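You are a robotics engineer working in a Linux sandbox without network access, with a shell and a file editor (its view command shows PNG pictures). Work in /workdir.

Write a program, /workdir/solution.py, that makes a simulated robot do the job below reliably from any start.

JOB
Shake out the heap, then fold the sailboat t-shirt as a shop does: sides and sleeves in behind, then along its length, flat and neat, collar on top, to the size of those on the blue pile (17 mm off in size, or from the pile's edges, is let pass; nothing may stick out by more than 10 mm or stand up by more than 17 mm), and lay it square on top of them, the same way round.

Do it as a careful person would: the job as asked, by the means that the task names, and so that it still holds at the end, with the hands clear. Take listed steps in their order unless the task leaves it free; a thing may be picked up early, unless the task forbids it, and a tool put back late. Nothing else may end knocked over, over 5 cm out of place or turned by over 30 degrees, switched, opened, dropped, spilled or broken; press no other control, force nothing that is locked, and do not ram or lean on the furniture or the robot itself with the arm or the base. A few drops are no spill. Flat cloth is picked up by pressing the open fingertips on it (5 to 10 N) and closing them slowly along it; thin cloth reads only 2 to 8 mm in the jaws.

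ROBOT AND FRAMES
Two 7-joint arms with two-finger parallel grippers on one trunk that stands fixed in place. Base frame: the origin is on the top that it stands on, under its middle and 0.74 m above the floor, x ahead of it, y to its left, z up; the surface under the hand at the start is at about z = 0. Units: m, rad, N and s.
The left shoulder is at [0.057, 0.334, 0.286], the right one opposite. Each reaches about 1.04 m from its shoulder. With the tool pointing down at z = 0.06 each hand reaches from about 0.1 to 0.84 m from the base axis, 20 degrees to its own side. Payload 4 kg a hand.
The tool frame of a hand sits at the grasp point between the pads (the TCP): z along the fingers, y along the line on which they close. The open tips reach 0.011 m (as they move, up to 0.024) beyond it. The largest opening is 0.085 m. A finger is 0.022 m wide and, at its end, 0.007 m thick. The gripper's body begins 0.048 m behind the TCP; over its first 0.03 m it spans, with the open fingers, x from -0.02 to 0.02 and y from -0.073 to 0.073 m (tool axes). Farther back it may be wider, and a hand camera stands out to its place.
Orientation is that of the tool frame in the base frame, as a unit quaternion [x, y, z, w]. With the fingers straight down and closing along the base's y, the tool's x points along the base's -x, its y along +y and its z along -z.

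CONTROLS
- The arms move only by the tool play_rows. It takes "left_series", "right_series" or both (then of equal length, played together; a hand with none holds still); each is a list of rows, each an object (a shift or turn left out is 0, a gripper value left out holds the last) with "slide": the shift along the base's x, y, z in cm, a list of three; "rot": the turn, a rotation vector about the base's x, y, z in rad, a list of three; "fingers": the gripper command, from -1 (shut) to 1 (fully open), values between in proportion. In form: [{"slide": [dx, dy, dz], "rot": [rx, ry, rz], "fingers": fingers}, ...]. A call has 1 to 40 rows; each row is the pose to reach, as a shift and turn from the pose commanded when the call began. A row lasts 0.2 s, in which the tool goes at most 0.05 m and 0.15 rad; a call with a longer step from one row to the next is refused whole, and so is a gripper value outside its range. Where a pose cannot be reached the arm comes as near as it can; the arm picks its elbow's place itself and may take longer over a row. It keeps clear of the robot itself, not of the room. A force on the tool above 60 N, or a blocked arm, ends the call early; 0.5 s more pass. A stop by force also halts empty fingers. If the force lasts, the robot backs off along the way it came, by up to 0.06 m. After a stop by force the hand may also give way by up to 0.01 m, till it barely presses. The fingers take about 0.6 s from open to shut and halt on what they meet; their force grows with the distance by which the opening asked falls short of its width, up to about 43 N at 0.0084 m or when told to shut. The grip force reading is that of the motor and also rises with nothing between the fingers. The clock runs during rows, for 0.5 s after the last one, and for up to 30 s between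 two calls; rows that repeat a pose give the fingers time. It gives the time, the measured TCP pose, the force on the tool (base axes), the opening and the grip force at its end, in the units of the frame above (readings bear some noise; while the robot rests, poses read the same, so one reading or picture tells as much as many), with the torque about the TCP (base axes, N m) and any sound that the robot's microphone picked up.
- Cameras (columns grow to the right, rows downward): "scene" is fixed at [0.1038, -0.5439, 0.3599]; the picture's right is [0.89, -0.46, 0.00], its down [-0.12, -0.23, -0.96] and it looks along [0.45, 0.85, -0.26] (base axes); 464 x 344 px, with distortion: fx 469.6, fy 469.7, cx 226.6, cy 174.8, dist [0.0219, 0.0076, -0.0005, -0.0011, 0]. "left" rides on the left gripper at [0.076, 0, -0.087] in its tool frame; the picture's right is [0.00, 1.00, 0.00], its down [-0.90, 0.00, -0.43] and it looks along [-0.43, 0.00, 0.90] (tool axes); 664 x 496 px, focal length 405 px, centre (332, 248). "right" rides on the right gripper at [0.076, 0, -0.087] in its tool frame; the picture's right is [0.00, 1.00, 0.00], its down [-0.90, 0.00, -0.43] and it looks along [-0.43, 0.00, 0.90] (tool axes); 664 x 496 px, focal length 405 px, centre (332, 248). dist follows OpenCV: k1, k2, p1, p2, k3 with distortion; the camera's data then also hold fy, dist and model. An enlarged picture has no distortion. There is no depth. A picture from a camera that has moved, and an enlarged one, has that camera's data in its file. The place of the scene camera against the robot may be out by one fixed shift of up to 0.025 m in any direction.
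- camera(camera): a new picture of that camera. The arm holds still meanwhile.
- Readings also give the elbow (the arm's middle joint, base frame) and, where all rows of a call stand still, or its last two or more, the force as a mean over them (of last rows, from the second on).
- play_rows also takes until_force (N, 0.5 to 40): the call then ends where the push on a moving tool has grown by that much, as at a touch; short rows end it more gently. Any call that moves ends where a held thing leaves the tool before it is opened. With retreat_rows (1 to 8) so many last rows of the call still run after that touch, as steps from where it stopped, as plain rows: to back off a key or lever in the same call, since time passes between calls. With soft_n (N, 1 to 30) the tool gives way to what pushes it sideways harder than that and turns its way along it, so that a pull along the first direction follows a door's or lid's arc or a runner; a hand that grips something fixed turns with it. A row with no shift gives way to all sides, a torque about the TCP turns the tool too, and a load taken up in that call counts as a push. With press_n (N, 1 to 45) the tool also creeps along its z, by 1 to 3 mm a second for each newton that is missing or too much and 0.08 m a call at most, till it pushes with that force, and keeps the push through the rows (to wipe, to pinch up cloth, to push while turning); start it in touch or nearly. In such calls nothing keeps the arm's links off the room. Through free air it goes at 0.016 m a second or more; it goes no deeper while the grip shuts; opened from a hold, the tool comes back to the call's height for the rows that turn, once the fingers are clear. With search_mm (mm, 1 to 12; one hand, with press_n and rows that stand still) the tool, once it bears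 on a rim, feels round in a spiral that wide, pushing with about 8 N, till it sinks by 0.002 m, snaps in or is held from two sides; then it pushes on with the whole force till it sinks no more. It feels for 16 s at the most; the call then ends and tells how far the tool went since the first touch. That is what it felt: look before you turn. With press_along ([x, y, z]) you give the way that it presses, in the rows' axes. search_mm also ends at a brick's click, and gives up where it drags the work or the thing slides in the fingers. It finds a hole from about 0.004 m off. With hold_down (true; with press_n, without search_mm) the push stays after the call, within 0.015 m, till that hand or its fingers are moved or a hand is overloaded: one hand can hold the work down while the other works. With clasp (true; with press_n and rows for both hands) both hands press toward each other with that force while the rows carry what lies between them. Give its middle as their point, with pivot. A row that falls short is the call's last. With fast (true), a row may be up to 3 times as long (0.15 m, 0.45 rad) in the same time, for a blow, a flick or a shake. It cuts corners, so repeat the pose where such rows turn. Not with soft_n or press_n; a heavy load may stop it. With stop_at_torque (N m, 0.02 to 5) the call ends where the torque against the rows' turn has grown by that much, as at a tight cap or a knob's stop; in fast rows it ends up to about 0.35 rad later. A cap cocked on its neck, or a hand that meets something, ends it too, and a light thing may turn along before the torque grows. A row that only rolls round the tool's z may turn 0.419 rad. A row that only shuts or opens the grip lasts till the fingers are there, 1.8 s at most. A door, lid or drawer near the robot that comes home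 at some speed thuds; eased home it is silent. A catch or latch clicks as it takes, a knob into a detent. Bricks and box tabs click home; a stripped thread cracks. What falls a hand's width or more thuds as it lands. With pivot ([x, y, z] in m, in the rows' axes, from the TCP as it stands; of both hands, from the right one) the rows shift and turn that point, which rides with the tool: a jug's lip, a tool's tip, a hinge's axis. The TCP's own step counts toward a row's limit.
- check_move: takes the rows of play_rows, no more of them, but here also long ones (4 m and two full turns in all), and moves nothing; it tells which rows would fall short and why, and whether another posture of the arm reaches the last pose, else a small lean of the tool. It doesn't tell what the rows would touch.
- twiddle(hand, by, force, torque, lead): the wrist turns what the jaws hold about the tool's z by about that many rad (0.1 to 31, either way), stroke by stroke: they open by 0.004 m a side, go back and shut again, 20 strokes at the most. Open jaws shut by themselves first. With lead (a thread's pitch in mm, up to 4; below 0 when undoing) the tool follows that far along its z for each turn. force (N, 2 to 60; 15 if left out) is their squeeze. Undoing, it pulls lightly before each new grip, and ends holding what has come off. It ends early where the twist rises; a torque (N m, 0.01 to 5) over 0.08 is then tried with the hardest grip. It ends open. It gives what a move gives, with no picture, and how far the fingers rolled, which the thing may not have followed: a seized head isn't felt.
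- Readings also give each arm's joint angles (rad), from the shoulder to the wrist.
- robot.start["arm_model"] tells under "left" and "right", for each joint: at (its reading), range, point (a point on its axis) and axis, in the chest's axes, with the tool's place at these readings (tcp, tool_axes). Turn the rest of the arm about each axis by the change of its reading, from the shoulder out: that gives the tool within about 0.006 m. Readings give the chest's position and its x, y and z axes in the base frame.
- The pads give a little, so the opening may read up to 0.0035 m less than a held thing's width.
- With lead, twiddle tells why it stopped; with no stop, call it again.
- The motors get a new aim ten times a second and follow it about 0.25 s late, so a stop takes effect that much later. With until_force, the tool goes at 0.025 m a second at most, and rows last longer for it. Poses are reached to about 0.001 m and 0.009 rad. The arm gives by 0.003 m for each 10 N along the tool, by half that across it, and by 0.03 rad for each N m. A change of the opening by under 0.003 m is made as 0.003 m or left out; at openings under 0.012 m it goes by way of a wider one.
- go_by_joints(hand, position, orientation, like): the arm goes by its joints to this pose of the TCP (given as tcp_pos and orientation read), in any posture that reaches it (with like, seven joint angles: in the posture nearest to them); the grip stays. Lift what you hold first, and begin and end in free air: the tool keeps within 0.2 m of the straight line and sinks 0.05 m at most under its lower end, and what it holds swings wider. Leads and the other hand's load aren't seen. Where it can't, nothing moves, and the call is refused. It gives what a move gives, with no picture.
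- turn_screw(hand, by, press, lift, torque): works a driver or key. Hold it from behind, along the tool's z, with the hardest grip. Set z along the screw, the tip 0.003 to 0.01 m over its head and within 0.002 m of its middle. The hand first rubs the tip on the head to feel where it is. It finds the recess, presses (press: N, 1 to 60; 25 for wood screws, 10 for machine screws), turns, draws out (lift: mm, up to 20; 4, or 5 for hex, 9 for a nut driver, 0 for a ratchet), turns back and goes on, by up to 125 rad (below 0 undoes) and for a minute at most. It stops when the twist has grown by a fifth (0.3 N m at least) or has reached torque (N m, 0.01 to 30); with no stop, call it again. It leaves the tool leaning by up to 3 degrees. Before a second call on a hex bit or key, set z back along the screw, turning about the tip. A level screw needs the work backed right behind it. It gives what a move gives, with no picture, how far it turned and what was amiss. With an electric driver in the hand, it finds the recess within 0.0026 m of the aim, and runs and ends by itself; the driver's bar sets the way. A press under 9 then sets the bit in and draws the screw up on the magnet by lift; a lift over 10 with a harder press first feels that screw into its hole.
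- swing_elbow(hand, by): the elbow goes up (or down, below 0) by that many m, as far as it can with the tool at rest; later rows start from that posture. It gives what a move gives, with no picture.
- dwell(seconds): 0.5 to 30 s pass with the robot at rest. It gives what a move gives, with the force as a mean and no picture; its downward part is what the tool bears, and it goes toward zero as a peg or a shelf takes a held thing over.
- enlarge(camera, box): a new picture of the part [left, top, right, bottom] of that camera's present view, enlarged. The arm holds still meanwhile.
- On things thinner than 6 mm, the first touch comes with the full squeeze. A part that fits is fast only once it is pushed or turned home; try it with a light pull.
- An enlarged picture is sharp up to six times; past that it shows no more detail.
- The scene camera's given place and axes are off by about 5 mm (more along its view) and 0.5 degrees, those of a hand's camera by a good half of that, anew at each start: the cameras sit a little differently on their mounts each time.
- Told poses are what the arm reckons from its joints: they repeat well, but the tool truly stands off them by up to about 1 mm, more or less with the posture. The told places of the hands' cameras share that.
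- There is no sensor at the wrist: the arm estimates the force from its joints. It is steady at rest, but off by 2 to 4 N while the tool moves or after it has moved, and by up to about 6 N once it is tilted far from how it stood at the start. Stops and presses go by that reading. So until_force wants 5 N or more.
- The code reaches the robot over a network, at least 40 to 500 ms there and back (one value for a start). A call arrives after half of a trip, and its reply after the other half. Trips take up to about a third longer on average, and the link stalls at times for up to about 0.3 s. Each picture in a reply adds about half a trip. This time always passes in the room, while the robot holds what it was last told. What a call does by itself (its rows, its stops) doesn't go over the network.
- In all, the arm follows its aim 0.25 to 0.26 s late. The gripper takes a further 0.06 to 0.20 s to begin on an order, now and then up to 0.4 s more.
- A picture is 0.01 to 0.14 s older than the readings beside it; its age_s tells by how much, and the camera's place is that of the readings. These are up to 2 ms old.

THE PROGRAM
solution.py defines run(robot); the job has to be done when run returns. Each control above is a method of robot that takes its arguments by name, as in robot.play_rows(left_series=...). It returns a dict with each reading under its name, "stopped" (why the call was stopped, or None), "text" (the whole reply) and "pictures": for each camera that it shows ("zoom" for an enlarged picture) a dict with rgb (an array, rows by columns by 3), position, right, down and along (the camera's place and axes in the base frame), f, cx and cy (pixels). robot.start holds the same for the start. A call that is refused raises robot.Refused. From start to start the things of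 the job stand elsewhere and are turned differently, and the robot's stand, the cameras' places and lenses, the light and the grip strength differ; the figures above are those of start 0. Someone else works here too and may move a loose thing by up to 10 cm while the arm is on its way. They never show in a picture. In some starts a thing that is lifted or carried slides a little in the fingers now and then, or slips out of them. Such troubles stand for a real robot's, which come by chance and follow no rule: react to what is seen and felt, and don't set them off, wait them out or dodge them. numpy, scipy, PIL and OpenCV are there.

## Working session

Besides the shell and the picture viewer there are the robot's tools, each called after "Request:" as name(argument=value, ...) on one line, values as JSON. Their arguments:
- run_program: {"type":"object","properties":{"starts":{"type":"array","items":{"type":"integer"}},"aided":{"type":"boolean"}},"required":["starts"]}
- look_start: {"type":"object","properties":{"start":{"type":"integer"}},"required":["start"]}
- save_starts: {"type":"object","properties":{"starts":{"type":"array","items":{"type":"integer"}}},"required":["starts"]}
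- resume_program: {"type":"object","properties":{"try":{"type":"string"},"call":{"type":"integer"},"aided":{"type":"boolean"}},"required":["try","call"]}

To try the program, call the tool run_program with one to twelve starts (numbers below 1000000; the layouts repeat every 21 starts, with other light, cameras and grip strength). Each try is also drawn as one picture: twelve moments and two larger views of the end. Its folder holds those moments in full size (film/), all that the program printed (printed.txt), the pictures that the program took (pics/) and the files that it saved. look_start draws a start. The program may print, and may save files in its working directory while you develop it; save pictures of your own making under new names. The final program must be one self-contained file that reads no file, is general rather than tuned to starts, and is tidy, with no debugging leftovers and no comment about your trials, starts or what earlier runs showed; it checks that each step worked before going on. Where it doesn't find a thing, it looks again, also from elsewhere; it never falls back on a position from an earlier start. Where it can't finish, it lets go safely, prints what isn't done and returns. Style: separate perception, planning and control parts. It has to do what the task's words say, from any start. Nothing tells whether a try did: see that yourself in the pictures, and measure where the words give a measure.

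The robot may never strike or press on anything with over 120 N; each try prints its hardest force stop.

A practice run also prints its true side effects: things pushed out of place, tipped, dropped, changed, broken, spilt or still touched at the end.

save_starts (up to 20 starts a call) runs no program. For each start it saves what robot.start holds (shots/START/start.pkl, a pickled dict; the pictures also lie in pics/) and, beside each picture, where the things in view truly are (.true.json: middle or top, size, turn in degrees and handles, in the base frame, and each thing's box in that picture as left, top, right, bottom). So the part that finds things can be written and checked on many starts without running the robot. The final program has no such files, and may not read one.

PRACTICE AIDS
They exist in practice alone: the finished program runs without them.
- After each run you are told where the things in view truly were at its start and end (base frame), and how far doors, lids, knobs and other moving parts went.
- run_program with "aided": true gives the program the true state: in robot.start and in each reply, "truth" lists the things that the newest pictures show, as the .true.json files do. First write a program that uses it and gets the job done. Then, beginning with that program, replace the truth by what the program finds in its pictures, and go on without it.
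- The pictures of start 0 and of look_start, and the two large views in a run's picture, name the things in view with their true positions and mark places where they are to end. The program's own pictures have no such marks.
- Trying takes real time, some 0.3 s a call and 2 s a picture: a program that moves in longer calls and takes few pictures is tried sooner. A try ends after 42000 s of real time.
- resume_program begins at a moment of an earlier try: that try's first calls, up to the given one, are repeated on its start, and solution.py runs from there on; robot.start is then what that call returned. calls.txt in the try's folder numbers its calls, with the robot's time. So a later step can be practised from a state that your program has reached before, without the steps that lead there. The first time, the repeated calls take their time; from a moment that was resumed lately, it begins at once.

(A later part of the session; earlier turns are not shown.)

```bash
cd /workdir && cat dev/exp6.py && cat solution.py dev/build.py dev/logger.py dev/xp.py
```

```text
from xp import *
import sol
#        first lay, second, sleeve ray if tucked, side lean, finish, carry lean
V=[dict(a='up',b='hem',ray=50,sl=0.4,p=1,cl=0.3),dict(a='down',b='hem',ray=50,sl=0.4,p=1,cl=0.3),dict(a='up',b='hem',ray=50,sl=0.6,p=1,cl=0.7),
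   dict(a='back',b='hem',ray=40,sl=0.4,p=1,cl=0.3),dict(a='back',b='sh',ray=50,sl=0.4,p=1,cl=0.7),dict(a='up',b='hem',ray=60,sl=0.2,p=2,cl=0.3),
   dict(a='down',b='hem',ray=40,sl=0.6,p=2,cl=0.3),dict(a='up',b='hem',ray=50,sl=0.4,p=3,cl=0.3),dict(a='back',b='hem',ray=50,sl=0.6,p=2,cl=0.7),
   dict(a='down',b='hem',ray=58,sl=0.3,p=1,cl=0.7),dict(a='back',b='sh',ray=50,sl=0.4,p=1,cl=0.3),dict(a='up',b='hem',ray=50,sl=0.4,p=1,cl=0.5)]
STARTS=[12,33,54,75,18,39,60,81,17,38,59,3]
class X(Job):
    def see(s,area,label,height=0.48,z=0.004,stereo=False):
        if not stereo: c=s.look_at(area.corners() if isinstance(area,Box) else area,height,z); state(s.r,label); print('WHOLE',c.whole); return c
        a=s.arms; pts=np.pad(area.corners(),((0,0),(0,1))); goal,hands=s.space.viewpoints(pts,a.pose,height,False); h=hands[0]
        a.travel(goal,FULL_OPENING,0.12); v=a.picture(h,pts).balance(a.wood[h]); state(s.r,label)
        try:
            opts=[{**goal,h:goal[h]+np.r_[0.08*along(goal[h][3]+q),0,0,0,0]} for q in (np.pi/2,-np.pi/2,0,np.pi)]
            g=max(opts,key=lambda g:min(0.012,s.space.pair_room(np.array([[g[k] for k in HANDS]]))[0])); a.follow({h:g[h][None]}); a.picture(h,pts); print('STEREO',label,s.r.n)
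        except Failure as e: print('no stereo',e)
        return Cloth(v,s.table,s.space.pile if z<0.03 else None,z)
    def do(s,make,label,area,lowest=0.08,c=None,z=0.004):
        for k in range(2):
            st=make(c); f=s.space.fit(st.paths)[0]; print('PLAN',label,round(f[0],2),round(f[2],3),{h:(p[0],round(np.abs(p[:,4:]).max(),2)) for h,p in f[1].items()})
            try: return s.perform(st,lowest)
            except Missed as e: print('MISSED',label); c=s.see(area,'missed',z=z)
        raise Failure('missed twice')
def run(robot,mock=None):
    r,k=start(robot,'e6',mock is not None); k=STARTS.index(int(os.getcwd().split('start')[-1])) if mock is None else mock; v=V[k]; print('V',v)
    job=X(r); job.r=r; a=job.arms; sp=job.space
    views=job.survey(); tp=true_pile(r); pile=sp.pile=find_pile(views,0.031) or tp; print('PILE',pile.centre-tp.centre,wrap(pile.angle-tp.angle),pile.width,pile.length)
    site=choose_site(sp); print('SITE',site.centre,site.angle); job.site=site; r.job=job; r.v=v
    t=state(r,'start'); heap=Box(t['centre'][:2],0,0.28,0.28)
    cl=job.look_at(heap.corners(),0.42,pair=True,lowest=0.14); m=footprint(cl); ends=far_ends(m)
    if np.linalg.norm(ends[0]-t['own_corners'][2][:2])>0.1: ends=ends[::-1]
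    ang=bearing(ends[1]-ends[0])-np.radians(-56)
    grips=[Grip(spot_near(m,e,0.018),along(ang+np.radians(q))) for e,q in zip(ends,(42,-95))]
    print('HEAP',[(g.place-c[:2]) for g,c in zip(grips,t['own_corners'][2:])],wrap(ang-bearing(np.subtract(t['own_corners'][3],t['own_corners'][2]))+np.arctan2(-0.161,0.125)))
    up=v['a']!='down'
    cost,st,area=choose_first_lay(sp,grips[::-1] if up else grips,up,site,v['a']=='back'); st.opening=0.055; print('FIRST',cost,area.centre,area.angle); job.area=area
    job.do(lambda c:st,'first',area,0.14); c=job.see(area,'lay1')
    def second(c):
        g=[corner_of(c,-area.up+s*area.right,0.008) for s in(1,-1)]; print('hem',g)
        if v['b']=='hem': st=hem_lay(hem_grips(g,area.up if up else -area.up),site)
        else:
            fr=Box((g[0]+g[1])/2,bearing(left_of(g[0]-g[1])),0,0)
            gr=[Grip(c.inside_edge(fr.at(s*0.105,0.06),fr.up,0.012),rotated(fr.up,-s*0.4)) for s in(1,-1)]
            st=lay_down(gr,0.112,on_shirt(site,0,0.39),site.up,0.41)
        st.opening=0.04; return st
    job.do(second,'second',area,c=c)
    view=on_shirt(site,*mirrored(np.array([[0.19,-0.025],[0.285,0.28],[0.2,0.39],[0.06,0.47]])).T); c=job.see(view,'flat'); body=fit_body(c,site.angle); print('BODY',site.local(body.centre),wrap(body.angle-site.angle),body.width,body.length)
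    for n,s in enumerate((-1,1)):
        def side(c):
            out=s*body.right; y=c.inside_edge(on_shirt(body,s*0.13,0.06),-body.up,0.013)
            x=min(abs(body.local(c.inside_edge(y-0.03*out,out,0))[0]),body.width/2)-0.024
            hem=Grip(body.at(s*x,body.local(y)[1]),out); tip=corner_of(c,out,0.028); flat=abs(body.local(tip)[0])>0.205
            d=out*np.cos(np.radians(v['ray']))+body.up*np.sin(np.radians(v['ray']))
            sl=Grip(tip,out) if flat else Grip(c.inside_edge(on_shirt(body,s*0.11,0.28),d,0.024),d)
            print('SIDE',s,flat,body.local(np.array([hem.place,sl.place]))+[0,body.length/2])
            return fold_side([hem,sl],body,s,0.0915,v['sl'],0.88,0.016+0.006*n)
        job.do(side,'side',view,c=c)
        c=job.see(view,'side') if n==0 else job.see(Box(site.centre,site.angle,0.26,0.48),'strip',0.4,0.008,True)
    strip=fit_box(c.mask,body.angle); print('STRIP',body.local(strip.centre),wrap(strip.angle-body.angle),strip.width,strip.length)
    e=-1 if v['p']==1 else 1; h=-strip.length/2
    def endgrips(c): return [Grip(c.inside_edge(strip.at(s*(strip.width/2-0.025),0),e*strip.up,0.024),rotated(e*strip.up,-e*s*0.37),0.008) for s in(-e,e)]
    O=LEVEL; U=pile.up; top=PILE_TOP
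    if v['p']==3:
        g=endgrips(c); ym=np.mean([strip.local(x.place)[1] for x in g])-h; tip=strip.length-ym; hemat=pile.at(0,0.11-0.025); endp=pile.at(0,0.112-tip)
        r1=(ym+0.025-tip-0.01)/2+0.0; r2=ym-r1
        stn=[(hemat+0.03*U,top+ym+0.04,-U,O),(hemat+0.03*U,top+ym+0.01,-U,O),(hemat-0.5*r1*U,top+ym-0.5*r1,-U,O),(hemat-r1*U,top+r2-0.005,-U,O)]
        stn+=[(hemat-r1*U+q*(endp-hemat+r1*U),top+0.024+(1-q)*(0.9*r2-0.024),-U,0.4*q*U) for q in(0.25,0.5,0.75,1)]
        job.do(lambda c:Step(g,carry_over(g,stn,strip.width/2-0.025,[0.37,-0.37]),0.04,True,0.035),'slay',view)
    else:
        job.do(lambda c:fold_length(endgrips(c),strip,h+(0.211 if e<0 else 0.208)),'length',view,c=c)
        area=Box(strip.at(0,-e*0.11),strip.angle,0.27,0.32); c=job.see(area,'packet',0.34,0.012,True); r.camera(camera='scene')
        pk=fit_box(c.mask,strip.angle+(np.pi if e>0 else 0)); print('PACKET',strip.local(pk.centre),wrap(pk.angle-strip.angle),pk.width,pk.length)
        def carry(c):
            g=[Grip(c.inside_edge(pk.at(s*(pk.width/2-0.025),0),-pk.up,0.010),rotated(-pk.up,s*0.2),0.008,v['cl']) for s in(1,-1)]
            if v['p']==1: return min((flip_onto(g,pk,pile,l) for l in(v['cl'],0.3,0.0)),key=lambda st:max(4.5,sp.fit(st.paths)[0][0]))
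            y=np.mean([pk.local(x.place)[1] for x in g]); end=pile.at(0,y)
            stn=[(pile.at(0,0.17),0.085,-U,0.3*-U),(pile.at(0,0.05),0.085,-U,0.3*-U),(end+0.03*U,top+0.025,-U,0.3*-U),(end,top+0.016,-U,0.3*-U)]
            return Step(g,carry_over(g,stn,pk.width/2-0.025,[0.2,-0.2],0.035),0.05,False,0.03)
        job.do(carry,'carry',area,c=c,z=0.012)
    c=job.see(Box(pile.centre,pile.angle,0.28,0.32),'final',0.36,0.055,True); r.camera(camera='scene')
    if k%2==0:
        for y in(0.035,-0.07):
            f=sp.fit([np.array([pose(pile.at(s*0.055,y),z,pile.angle+np.pi/2) for z in(0.10,0.062)]) for s in(1,-1)])[0][1]
            a.travel({h:p[0] for h,p in f.items()},0.02,0.12); a.follow({h:p[1:] for h,p in f.items()}); a.play({h:np.tile(a.pose[h],(3,1)) for h in f},press_n=10.0); a.follow({h:p[:1] for h,p in f.items()})
        job.see(Box(pile.centre,pile.angle,0.28,0.32),'patted',0.36,0.055,True)
    print('done',time.strftime('%X'))
import sys,traceback; sys.path[:0]=['/workdir/dev']
import exp6
def run(robot):
    try: exp6.run(robot)
    except Exception: print(traceback.format_exc(),flush=True)
import glob,sys
def source(): return ''.join(open(f).read() for f in sorted(glob.glob('/workdir/src/[a-z]_*.py')))
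if __name__=='__main__':
    open('/workdir/dev/sol.py','w').write(source())
import sys,time,os,numpy as np
class Logged:
    """Wraps the robot: logs each call to log.txt and keeps the newest truth."""
    def __init__(s,robot):
        s._r=robot; s.start=robot.start; s.Refused=robot.Refused; s.truth=robot.start.get('truth'); s.n=0
    def shirt(s): return s._shirt
    def __getattr__(s,name):
        def call(**k):
            t=time.time(); s.n+=1
            try: o=getattr(s._r,name)(**k)
            except Exception as e: print(f'#{s.n} {name} REFUSED {e}',flush=True); raise
            for x in o.get('truth') or []:
                if 'sail' in x['name']: s._shirt=x
            opts={a:b for a,b in k.items() if not a.endswith('series') and a not in('position','orientation','like')}
            rows=len(k.get('left_series') or k.get('right_series') or [])
            line=f"#{s.n} {name} n={rows} {opts} real={time.time()-t:.0f} t={o.get('t')}"
            if 'left_tcp_pos' in o:
                for h in('left','right'):
                    if h+'_series' in k or k.get('hand')==h: line+=f" {h[0]}:{np.round(o[h+'_tcp_pos'],3).tolist()} w={o[h+'_gripper_width']:.4f} g={o[h+'_gripper_force']} F={o[h+'_ft_force']} q={np.round(o[h+'_joint angles'],1).tolist()} e={np.round(o[h+'_elbow'],2).tolist()}"
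                extra=[l for l in o['text'].split('\n') if l and not l.startswith(('t:','left_','right_','chest','left joints','right joints'))]
                if extra: line+=' !! '+' / '.join(extra)
            if name=='check_move' and 'every row' not in o['text']: line+=' !! '+o['text']
            print(line,flush=True)
            return o
        return call
"""Helpers for experiments."""
import os,sys,time,pickle,numpy as np
from sol import *
import logger
np.set_printoptions(precision=3,suppress=True,linewidth=220)
def variant(tag):
    os.makedirs('/tmp/var',exist_ok=True)
    for k in range(100):
        try: os.close(os.open(f'/tmp/var/{tag}_{k}',os.O_CREAT|os.O_EXCL)); return k
        except FileExistsError: pass
def state(r,label):
    t=r.shirt(); print('STATE',label,{k:v for k,v in t.items() if k not in('name','box')},flush=True); return t
def true_pile(r):
    for t in r.start['truth']:
        if 'folded' in t['name'] and t['centre'][2]>0.02: return Box(t['centre'][:2],np.radians(t['yaw']+90),0.18,0.22,0.031)
def assign(job,paths,verbose=True):
    """paths: two pose paths; picks hands and headings."""
    best=None
    for order in (HANDS,HANDS[::-1]):
        rows,_=in_steps(dict(zip(order,paths)),0.04,0.2)
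        rows={h:np.vstack([p[0],rows[h]]) for h,p in zip(order,paths)}
        m,room=job.space.with_best_headings(rows)
        if best is None or room>best[1]: best={h:turned(p,m[h][0,3]-p[0,3]) for h,p in zip(order,paths)},room
    if verbose: print('  plan room',round(best[1],3),{h:p[0] for h,p in best[0].items()})
    return best[0]
def grab(job,move,opening=0.055,sweeps=None):
    a=job.arms
    a.travel({h:raised(p[0],0.05) for h,p in move.items()},opening,0.14)
    a.pinch({h:p[0] for h,p in move.items()},opening,sweeps)
    print('  jaws',[a.jaws(h) for h in move])
def shake(job,d,amp=0.04,n=2,dz=0.0):
    a=job.arms; s=np.r_[amp*np.asarray(d),dz,0,0,0]
    seq=[1,1,-1,-1]*n+[0,0]
    a.play({h:a.pose[h]+np.outer(seq,s) for h in HANDS},fast=True)
def overhead(job,r,label,centre,half=0.27):
    pts=np.array([[centre[0]+dx,centre[1]+dy,0] for dx in(-half,0,half) for dy in(-half,0,half)])
    v=job.arms.look(pts,0.5)[0]; state(r,label)
    c=Cloth(v,job.table,job.space.pile); return c
def start(robot,tag,mock=False):
    if not mock: sys.stdout=open('log.txt','w',buffering=1)
    k=variant(tag); print('variant',k,os.getcwd(),time.strftime('%X'))
    r=logger.Logged(robot); r._shirt=[t for t in robot.start['truth'] if 'sail' in t['name']][0] if robot.start.get('truth') else None
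    return r,k
```

```bash
cd /workdir && cat dev/t19.py dev/t16.py dev/mock.py dev/t15.py dev/t21.py
```

```text
from sol import *
import sol,tables,util,sys,time,pickle
from t15 import space_of
BODY=np.array([[0.161,0],[0.158,0.25],[0.16,0.37],[0.125,0.398],[0.052,0.437]]); SLEEVE=np.array([[0.2,0.25],[0.232,0.32],[0.19,0.365]])
def fold_over(grip,end,end_z,lean,rise=0.88):
    share=np.linspace(0,1,7); z0,span=grip.pose[2],end-grip.place
    z=z0+share*(end_z-z0)+rise*np.linalg.norm(span)*np.minimum(share,1-share)
    leans=np.outer(np.clip(1.25*share,0,1),lean*unit(span)-grip.pose[4:])+grip.pose[4:]
    skew=wrap(bearing(grip.outward)-bearing(-span))
    return np.column_stack([grip.place+np.outer(share,span),z,grip.pose[3]-2*skew*share,leans])
def steps(sp,b):
    at=lambda x,y:on_shirt(b,x,y); out=[]
    g=[Grip(at(s*0.153,0.02),-b.up) for s in(1,-1)]
    out.append(sp.fit([p[8:] for p in lay_down(g,0.153,at(0,0.02),-b.up,0.44).paths])[0][0])
    for s in(1,-1):
        best=1e9
        for a,c in((0,0),(-0.6,0),(0,0.6),(0,-0.6),(-0.6,0.6)):
            if best<2: break
            P=[fold_over(Grip(at(s*x,y),rotated(s*b.right,s*k)),at(s*(2*w-x),y),z,0.4) for x,y,w,z,k in((0.137,0.015,0.086,0.012,a),(0.195,0.315,0.1,0.02,c))]
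            best=min(best,sp.fit(P)[0][0]+1.5*(abs(a)+abs(c)))
        out.append(best)
    out.append(min(sp.fit([fold_over(Grip(at(s*0.064,0.024),rotated(-b.up,s*k),0.008),at(s*0.064,0.382),0.024,0.4) for s in(1,-1)])[0][0]+k for k in(0,0.3)))
    pile=sp.pile; U=pile.up; end=pile.at(0,0.065); best=1e9
    for k in(0.4,):
        g=[Grip(at(s*0.07,0.386),rotated(b.up,-s*k),0.008,0.3) for s in(1,-1)]
        stn=[(end-0.18*U,0.042+0.23,U,LEVEL)]+[(end-q*0.18*U,0.042+0.014+q*0.17,U,(1-q)*0.5*U) for q in(1,0.75,0.5,0.25,0)]
        best=min(best,sp.fit(carry_over(g,stn,0.07,[k,-k]))[0][0])
    return out+[best]
def sites(sp):
    B=dense(mirrored(BODY))-[0,0.2185]; S=mirrored(SLEEVE)-[0,0.2185]
    grid=np.mgrid[0.1:0.85:0.01,-0.6:0.6:0.01].reshape(2,-1).T; grid=grid[clearance(sp,grid)>0.08]; out=[]
    for a in np.radians(np.arange(0,360,10)):
        f=Box(LEVEL,a,0,0); rb=clearance(sp,grid[:,None]+f.at(*B.T)).min(1); rs=clearance(sp,grid[:,None]+f.at(*S.T)).min(1)
        pen=600*np.clip(0.02-rb,0,None)+300*np.clip(0.01-rs,0,None); pl=[]
        for k in np.argsort(pen+np.linalg.norm(grid-[0.45,0],axis=1)):
            if len(pl)==4 or pen[k]>pen.min()+6: break
            if all(np.linalg.norm(grid[k]-p)>0.025 for p in pl): pl.append(grid[k]); out.append((pen[k],rb[k],rs[k],a,grid[k]))
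    return sorted(out,key=lambda o:o[0])
if __name__=='__main__':
  for s in map(int,sys.argv[1:]):
    sp=space_of(s); t=time.time(); res=[]; best=1e9
    for pen,rb,rs,a,p in sites(sp):
        if pen+4>best: break
        c=steps(sp,Box(p,a,0.322,0.437)); res.append((pen+sum(c),rb,rs,np.degrees(a),np.round(p,2),np.round(c).astype(int))); best=min(best,res[-1][0])
    res.sort(key=lambda r:r[0]); r2=[r for r in res if abs(wrap(np.radians(r[3]-res[0][3])))>0.5][:1]
    print(s,len(res),*['| %.0f b%.3f s%.3f a%d %s %s'%r for r in res[:1]+r2],round(time.time()-t),flush=True)
import sys,io,contextlib,traceback,mock,exp6,sol,tables,time,numpy as np
from sol import *
def clipx(P,lo,hi): return np.c_[P[:,0].clip(lo,hi),P[:,1]]
def hook(k):
    n=[0]
    def h(s,w0):
        if w0['left']<0.001 and s.w['left']>0.01:
            job=JOB[0]; i=min(n[0],5); n[0]+=1; v=exp6.V[k]; SH=mirrored(HALF_OUTLINE)
            if v['a']=='down': SH=clipx(SH,-0.215,0.215)
            strip=clipx(SH,-0.092,0.092); pk=np.c_[strip[:,0],strip[:,1].clip(0.208,1)]
            if v['p']==2: pk[:,1]=0.42-pk[:,1]
            put=lambda P:on_shirt(job.site,*P.T)
            P=[job.area.at(*np.array([[0.16,-0.12],[0.2,0.13],[-0.2,0.13],[-0.16,-0.12]]).T),put(SH),put(clipx(SH,-0.092,1)),put(strip),put(pk),job.space.pile.corners()][i]
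            s.polys=[(P,(65,110,150))]
    return h
JOB=[None]; init=exp6.X.__init__
def spy(s,r): JOB[0]=s; init(s,r)
exp6.X.__init__=spy
for arg in sys.argv[1:]:
    s,k=map(int,arg.split(':')); m=mock.Mock(s,tables.load(s),True); m.hook=hook(k)
    c=np.array(m.shirt['own_corners'])[:,:2]; u=unit(c[2]-c[3]); mid=(c[2]+c[3])/2
    m.polys=[(np.array([c[2]+0.012*u,mid+0.09*left_of(u),c[3]-0.022*u,mid-0.09*left_of(u)]),(65,110,150))]
    buf=io.StringIO(); t=time.time()
    try:
        with contextlib.redirect_stdout(buf): exp6.run(m,k)
    except Exception: print(traceback.format_exc()[-400:])
    L=buf.getvalue().split('\n')
    print(s,k,'t',round(m.t),'worst',round(m.worst,3),'cpu',round(time.time()-t,1),*[l for l in L if l.startswith(('SITE','FIRST'))],*[' '.join(l.split()[1:4])+';' for l in L if l.startswith('PLAN')],buf.getvalue().count('MOCK'),flush=True)
    open('/tmp/mock.txt','w').write(buf.getvalue())
"""Kinematic stand-in for the robot: no cloth physics; renders a flat scene."""
import pickle, numpy as np, cv2, sol
from scipy.spatial.transform import Rotation as Rot
import util
class Refused(Exception): pass
class Mock:
    Refused=Refused
    def __init__(s,start,table,verbose=False):
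        s.start=pickle.load(open(f'/workdir/shots/{start}/start.pkl','rb')); s.table=table; s.verbose=verbose
        s.shirt,s.pile=util.truth(start); s.t=0; s.log=[]
        s.p={h:np.array(s.start[h+'_tcp_pos']) for h in sol.HANDS}; s.R={h:Rot.from_quat(s.start[h+'_orientation']) for h in sol.HANDS}
        s.roll={h:s.start[h+'_joint angles'][6]*(-1 if h=='left' else 1) for h in sol.HANDS}; s.w={h:0.085 for h in sol.HANDS}
        c=np.array(s.shirt['own_corners']); s.polys=[(np.array([c[2][:2]+(c[2]-c[3])[:2]*0.1,s.shirt['neck'][:2],c[3][:2]+(c[3]-c[2])[:2]*0.1,c[0][:2]]),(65,110,150))]
        s.start['truth']=[s.shirt,s.pile]; s.hook=None; s.worst=1
    def arm(s,h):
        P=sol.pose_of(s.p[h],s.R[h].as_matrix(),0); a=sol.Postures(h,P); P[3]+=2*np.pi*np.round((s.roll[h]-a.roll[0])/2/np.pi); a=sol.Postures(h,P); s.roll[h]=a.roll[0]; return a
    def reply(s,**k):
        o={'stopped':None,'text':'','t':round(s.t,1),'pictures':{},'truth':[s.shirt,s.pile]}
        for h in sol.HANDS:
            a=s.arm(h); o.update({h+'_tcp_pos':s.p[h].tolist(),h+'_orientation':s.R[h].as_quat().tolist(),h+'_joint angles':a.joints(),h+'_gripper_width':max(s.w[h],0.005),h+'_ft_force':[0,0,0],h+'_elbow':a.elbow[0].tolist(),h+'_gripper_force':10})
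        o.update(k); return o
    def play_rows(s,left_series=None,right_series=None,fast=False,**k):
        ser={h:r for h,r in zip(sol.HANDS,(left_series,right_series)) if r}; n=len(next(iter(ser.values())))
        assert 1<=n<=40 and all(len(r)==n for r in ser.values()); assert not(fast and 'press_n' in k)
        import json; json.dumps(ser)
        p0,R0=dict(s.p),dict(s.R); m=3 if fast else 1; w0=dict(s.w)
        for i in range(n):
            for h,rows in ser.items():
                p=p0[h]+np.array(rows[i].get('slide',[0,0,0]))/100; R=Rot.from_rotvec(rows[i].get('rot',[0,0,0]))*R0[h]
                if np.linalg.norm(p-s.p[h])>0.05*m or (R*s.R[h].inv()).magnitude()>0.15*m: raise AssertionError(f'row {i} too long {np.linalg.norm(p-s.p[h])} {(R*s.R[h].inv()).magnitude()}')
                s.p[h],s.R[h]=p,R
                if 'fingers' in rows[i]: s.w[h]=(rows[i]['fingers']+1)/2*0.085
            A={h:s.arm(h) for h in sol.HANDS}; g=min(sol.arm_gap(A['left'].balls(),A['right'].balls())[0],*[A[h].slack[0] for h in ser])
            s.worst=min(s.worst,g)
            if g<-0.01 and s.verbose: print('  MOCK tight',round(g,3),i,{h:(np.round(s.p[h],2),round(A[h].slack[0],3)) for h in A})
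        s.t+=n*0.2+0.7
        if s.hook: s.hook(s,w0)
        return s.reply()
    def go_by_joints(s,hand,position,orientation,like):
        s.p[hand]=np.array(position); s.R[hand]=Rot.from_quat(orientation); s.roll[hand]=like[6]*(-1 if hand=='left' else 1); s.t+=10; return s.reply()
    def check_move(s,left_series=None,right_series=None):
        assert all(len(r)<=40 for r in(left_series,right_series) if r); s.t+=0.25; return {'text':'every row is in reach','stopped':None}
    def swing_elbow(s,hand,by): s.t+=2; return s.reply()
    def dwell(s,seconds): s.t+=seconds; return s.reply()
    def render(s,h,f,cx,cy):
        A=s.R[h].as_matrix(); ax=sol.CAMERA_AXES@A.T; pos=s.p[h]+A@sol.CAMERA_PLACE
        im=np.zeros((496,664,3),'u1'); im[:]=(120,85,65)
        def fill(P,z,col):
            P=np.asarray(P); P=np.concatenate([np.linspace(a,b,30) for a,b in zip(P,np.roll(P,-1,0))]); d=(np.c_[P,np.full(len(P),z)]-pos)@ax.T; d=d[d[:,2]>0.03]
            if len(d)>2: cv2.fillPoly(im,[np.round((d[:,:2]/d[:,2:]*f+[cx,cy])*16).astype('i4')],col,cv2.LINE_AA,4)
        for w in s.table.walls:
            n=w[:2]; t=sol.left_of(n); o=n*w[2]; fill([o+t,o-t,o-t+n*0.5,o+t+n*0.5],0,(160,160,160))
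        fill(s.table.corners,0,(165,135,103))
        b=sol.Box(s.pile['centre'][:2],np.radians(s.pile['yaw']+90),0.18,0.22)
        fill(b.at(np.array([-.088,.088,.09,.06,.05,0,-.05,-.06,-.09]),np.array([-.11,-.11,.088,.098,.11,.1,.11,.098,.088])),0.031,(110,145,160))
        for P,col,*z in s.polys: fill(P,z[0] if z else 0.004,col)
        return {'rgb':im,'position':pos,'right':ax[0],'down':ax[1],'along':ax[2],'f':f,'cx':cx,'cy':cy}
    def camera(s,camera): s.t+=0.3; return {'pictures':{camera:s.render(camera,404.7,332,248) if camera!='scene' else None},'truth':[s.shirt,s.pile]}
    def enlarge(s,camera,box):
        assert box[0]>=0 and box[1]>=0 and box[2]<=664 and box[3]<=496,box
        k=664/(box[2]-box[0]); s.t+=0.3; return {'pictures':{'zoom':s.render(camera,404.7*k,(332-box[0])*k,(248-box[1])*k)},'truth':[s.shirt,s.pile]}
def table_of(s):
    import glob
    fs=sorted(glob.glob(f'/workdir/runs/006_start{s%21}/pics/*.png'))[3:7]
    vs=[sol.View(util.loadpic(f)) for f in fs]; wood=[vs[2].wood_colour(),vs[3].wood_colour()]
    return sol.Table([v.balance(wood[i%2]) for i,v in enumerate(vs)])
from sol import *
import sol,tables,util,time,sys
class Shape:
    """Stand-in for a Cloth made from a polygon."""
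    def __init__(s,P): s.mask=polygon_mask(P); s.outline=outline_of(s.mask); s.centre=points_of(s.mask).mean(0)
    edge=Cloth.edge; inside_edge=Cloth.inside_edge
def space_of(s):
    sp=Space(); sp.table=tables.load(s); sh,pl=util.truth(s); sp.pile=Box(pl['centre'][:2],np.radians(pl['yaw']+90),0.184,0.223,0.031); return sp
def steps_at(body,pile):
    h=-body.length/2; at=lambda x,y:body.at(x,h+y); out=[]
    g=[Grip(at(s*0.153,0.008),rotated(-body.up,s*0.01)) for s in(1,-1)]
    st=lay_down(g,0.153,at(0,0.008),-body.up,0.44); st.paths=[p[8:] for p in st.paths]; out.append(st)
    for s in(1,-1): out.append(fold_side([Grip(at(s*0.137,0.013),s*body.right),Grip(at(s*0.227,0.285),s*body.right)],body,s,0.0915))
    out.append(fold_length([Grip(at(s*0.066,0.024),rotated(-body.up,s*0.37),0.008) for s in(1,-1)],body,h+0.21))
    pk=Box(at(0,0.323),body.angle,0.183,0.227)
    out.append(flip_onto([Grip(pk.at(s*0.066,-0.103),rotated(-body.up,s*0.2),0.012,0.3) for s in(1,-1)],pk,pile))
    return out
if __name__=='__main__':
  SH=dense(mirrored(HALF_OUTLINE))-[0,SHIRT_LENGTH/2]; ims=[]
  for s in map(int,sys.argv[1:]):
    sp=space_of(s); t=time.time(); res=[]
    cands=[(room,a,p) for a in np.radians(np.arange(0,360,10)) for p,room in clear_places(sp,SH,a)]
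    top=min(0.02,max(c[0] for c in cands)); cands=sorted([c for c in cands if c[0]>top-0.03],key=lambda c:-c[0])[:40]
    for room,a,p in cands:
        b=Box(p,a,SHIRT_WIDTH,SHIRT_LENGTH); f=[sp.fit(st.paths)[0] for st in steps_at(b,sp.pile)]
        res.append((sum(x[0] for x in f)+500*max(0,0.025-room),room,np.degrees(a),p,[round(float(x[0]),1) for x in f]))
    res.sort(key=lambda r:r[0]); r=res[0]
    print(s,len(cands),'top %.3f'%top,*['| %.1f room %.3f a %d %s %s'%(r[0],r[1],r[2],np.round(r[3],2),r[4]) for r in res[:2]],round(time.time()-t),flush=True)
from sol import *
import sol,tables,util,glob
from t15 import space_of
from stereo import zooms
from top import loadpic
np.set_printoptions(precision=3,suppress=True)
def views(run):
    fs=sorted(glob.glob(f'../runs/{run}/pics/*.png'))[3:]; sv=[View(loadpic(f)) for f in fs[:2]]; wood=[v.wood_colour() for v in sv]
    hs=[l.split("'camera': '")[1].split("'")[0] for l in open(f'../runs/{run}/log.txt') if l.startswith('#') and ' enlarge ' in l]
    return [View(loadpic(f)).balance(wood[HANDS.index(h)]) for f,h in zip(zooms(run),hs)]
if __name__=='__main__':
  for s in (12,33,54,75,18,39,60,81,17,38,59,3):
    sp=space_of(s%21); sp.pile.height=0.042; V=views(f'014_start{s}'); C=[Cloth(v,sp.table,sp.pile) for v in V[:6]]
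    m=footprint(C[:2]); e=far_ends(m); c=np.array(util.truth(s%21)[0]['own_corners'])[:,:2]
    if np.linalg.norm(e[0]-c[2])>0.1: e=e[::-1]
    P=points_of(m); out=[f'{s} ends',np.array([(np.linalg.norm(P-x,axis=1)<r).sum() for r in(0.05,0.08) for x in e]),np.array([np.linalg.norm(P.mean(0)-x) for x in e])]
    for k in(0,2,3,4,5):
        h=find_hem(C[k]); out.append(f'|{k}:'+('-' if h is None else 'hem%.3f'%np.linalg.norm(h[0][0]-h[0][1]))+' p%.0f'%(area_of(C[k].print)*1e4))
        if h and k in(2,3): b=fit_body(C[k],bearing(h[1])); out.append('%.3f %.3f %s'%(b.width,b.length,lies_flat(C[k],b)))
    print(*out)
```

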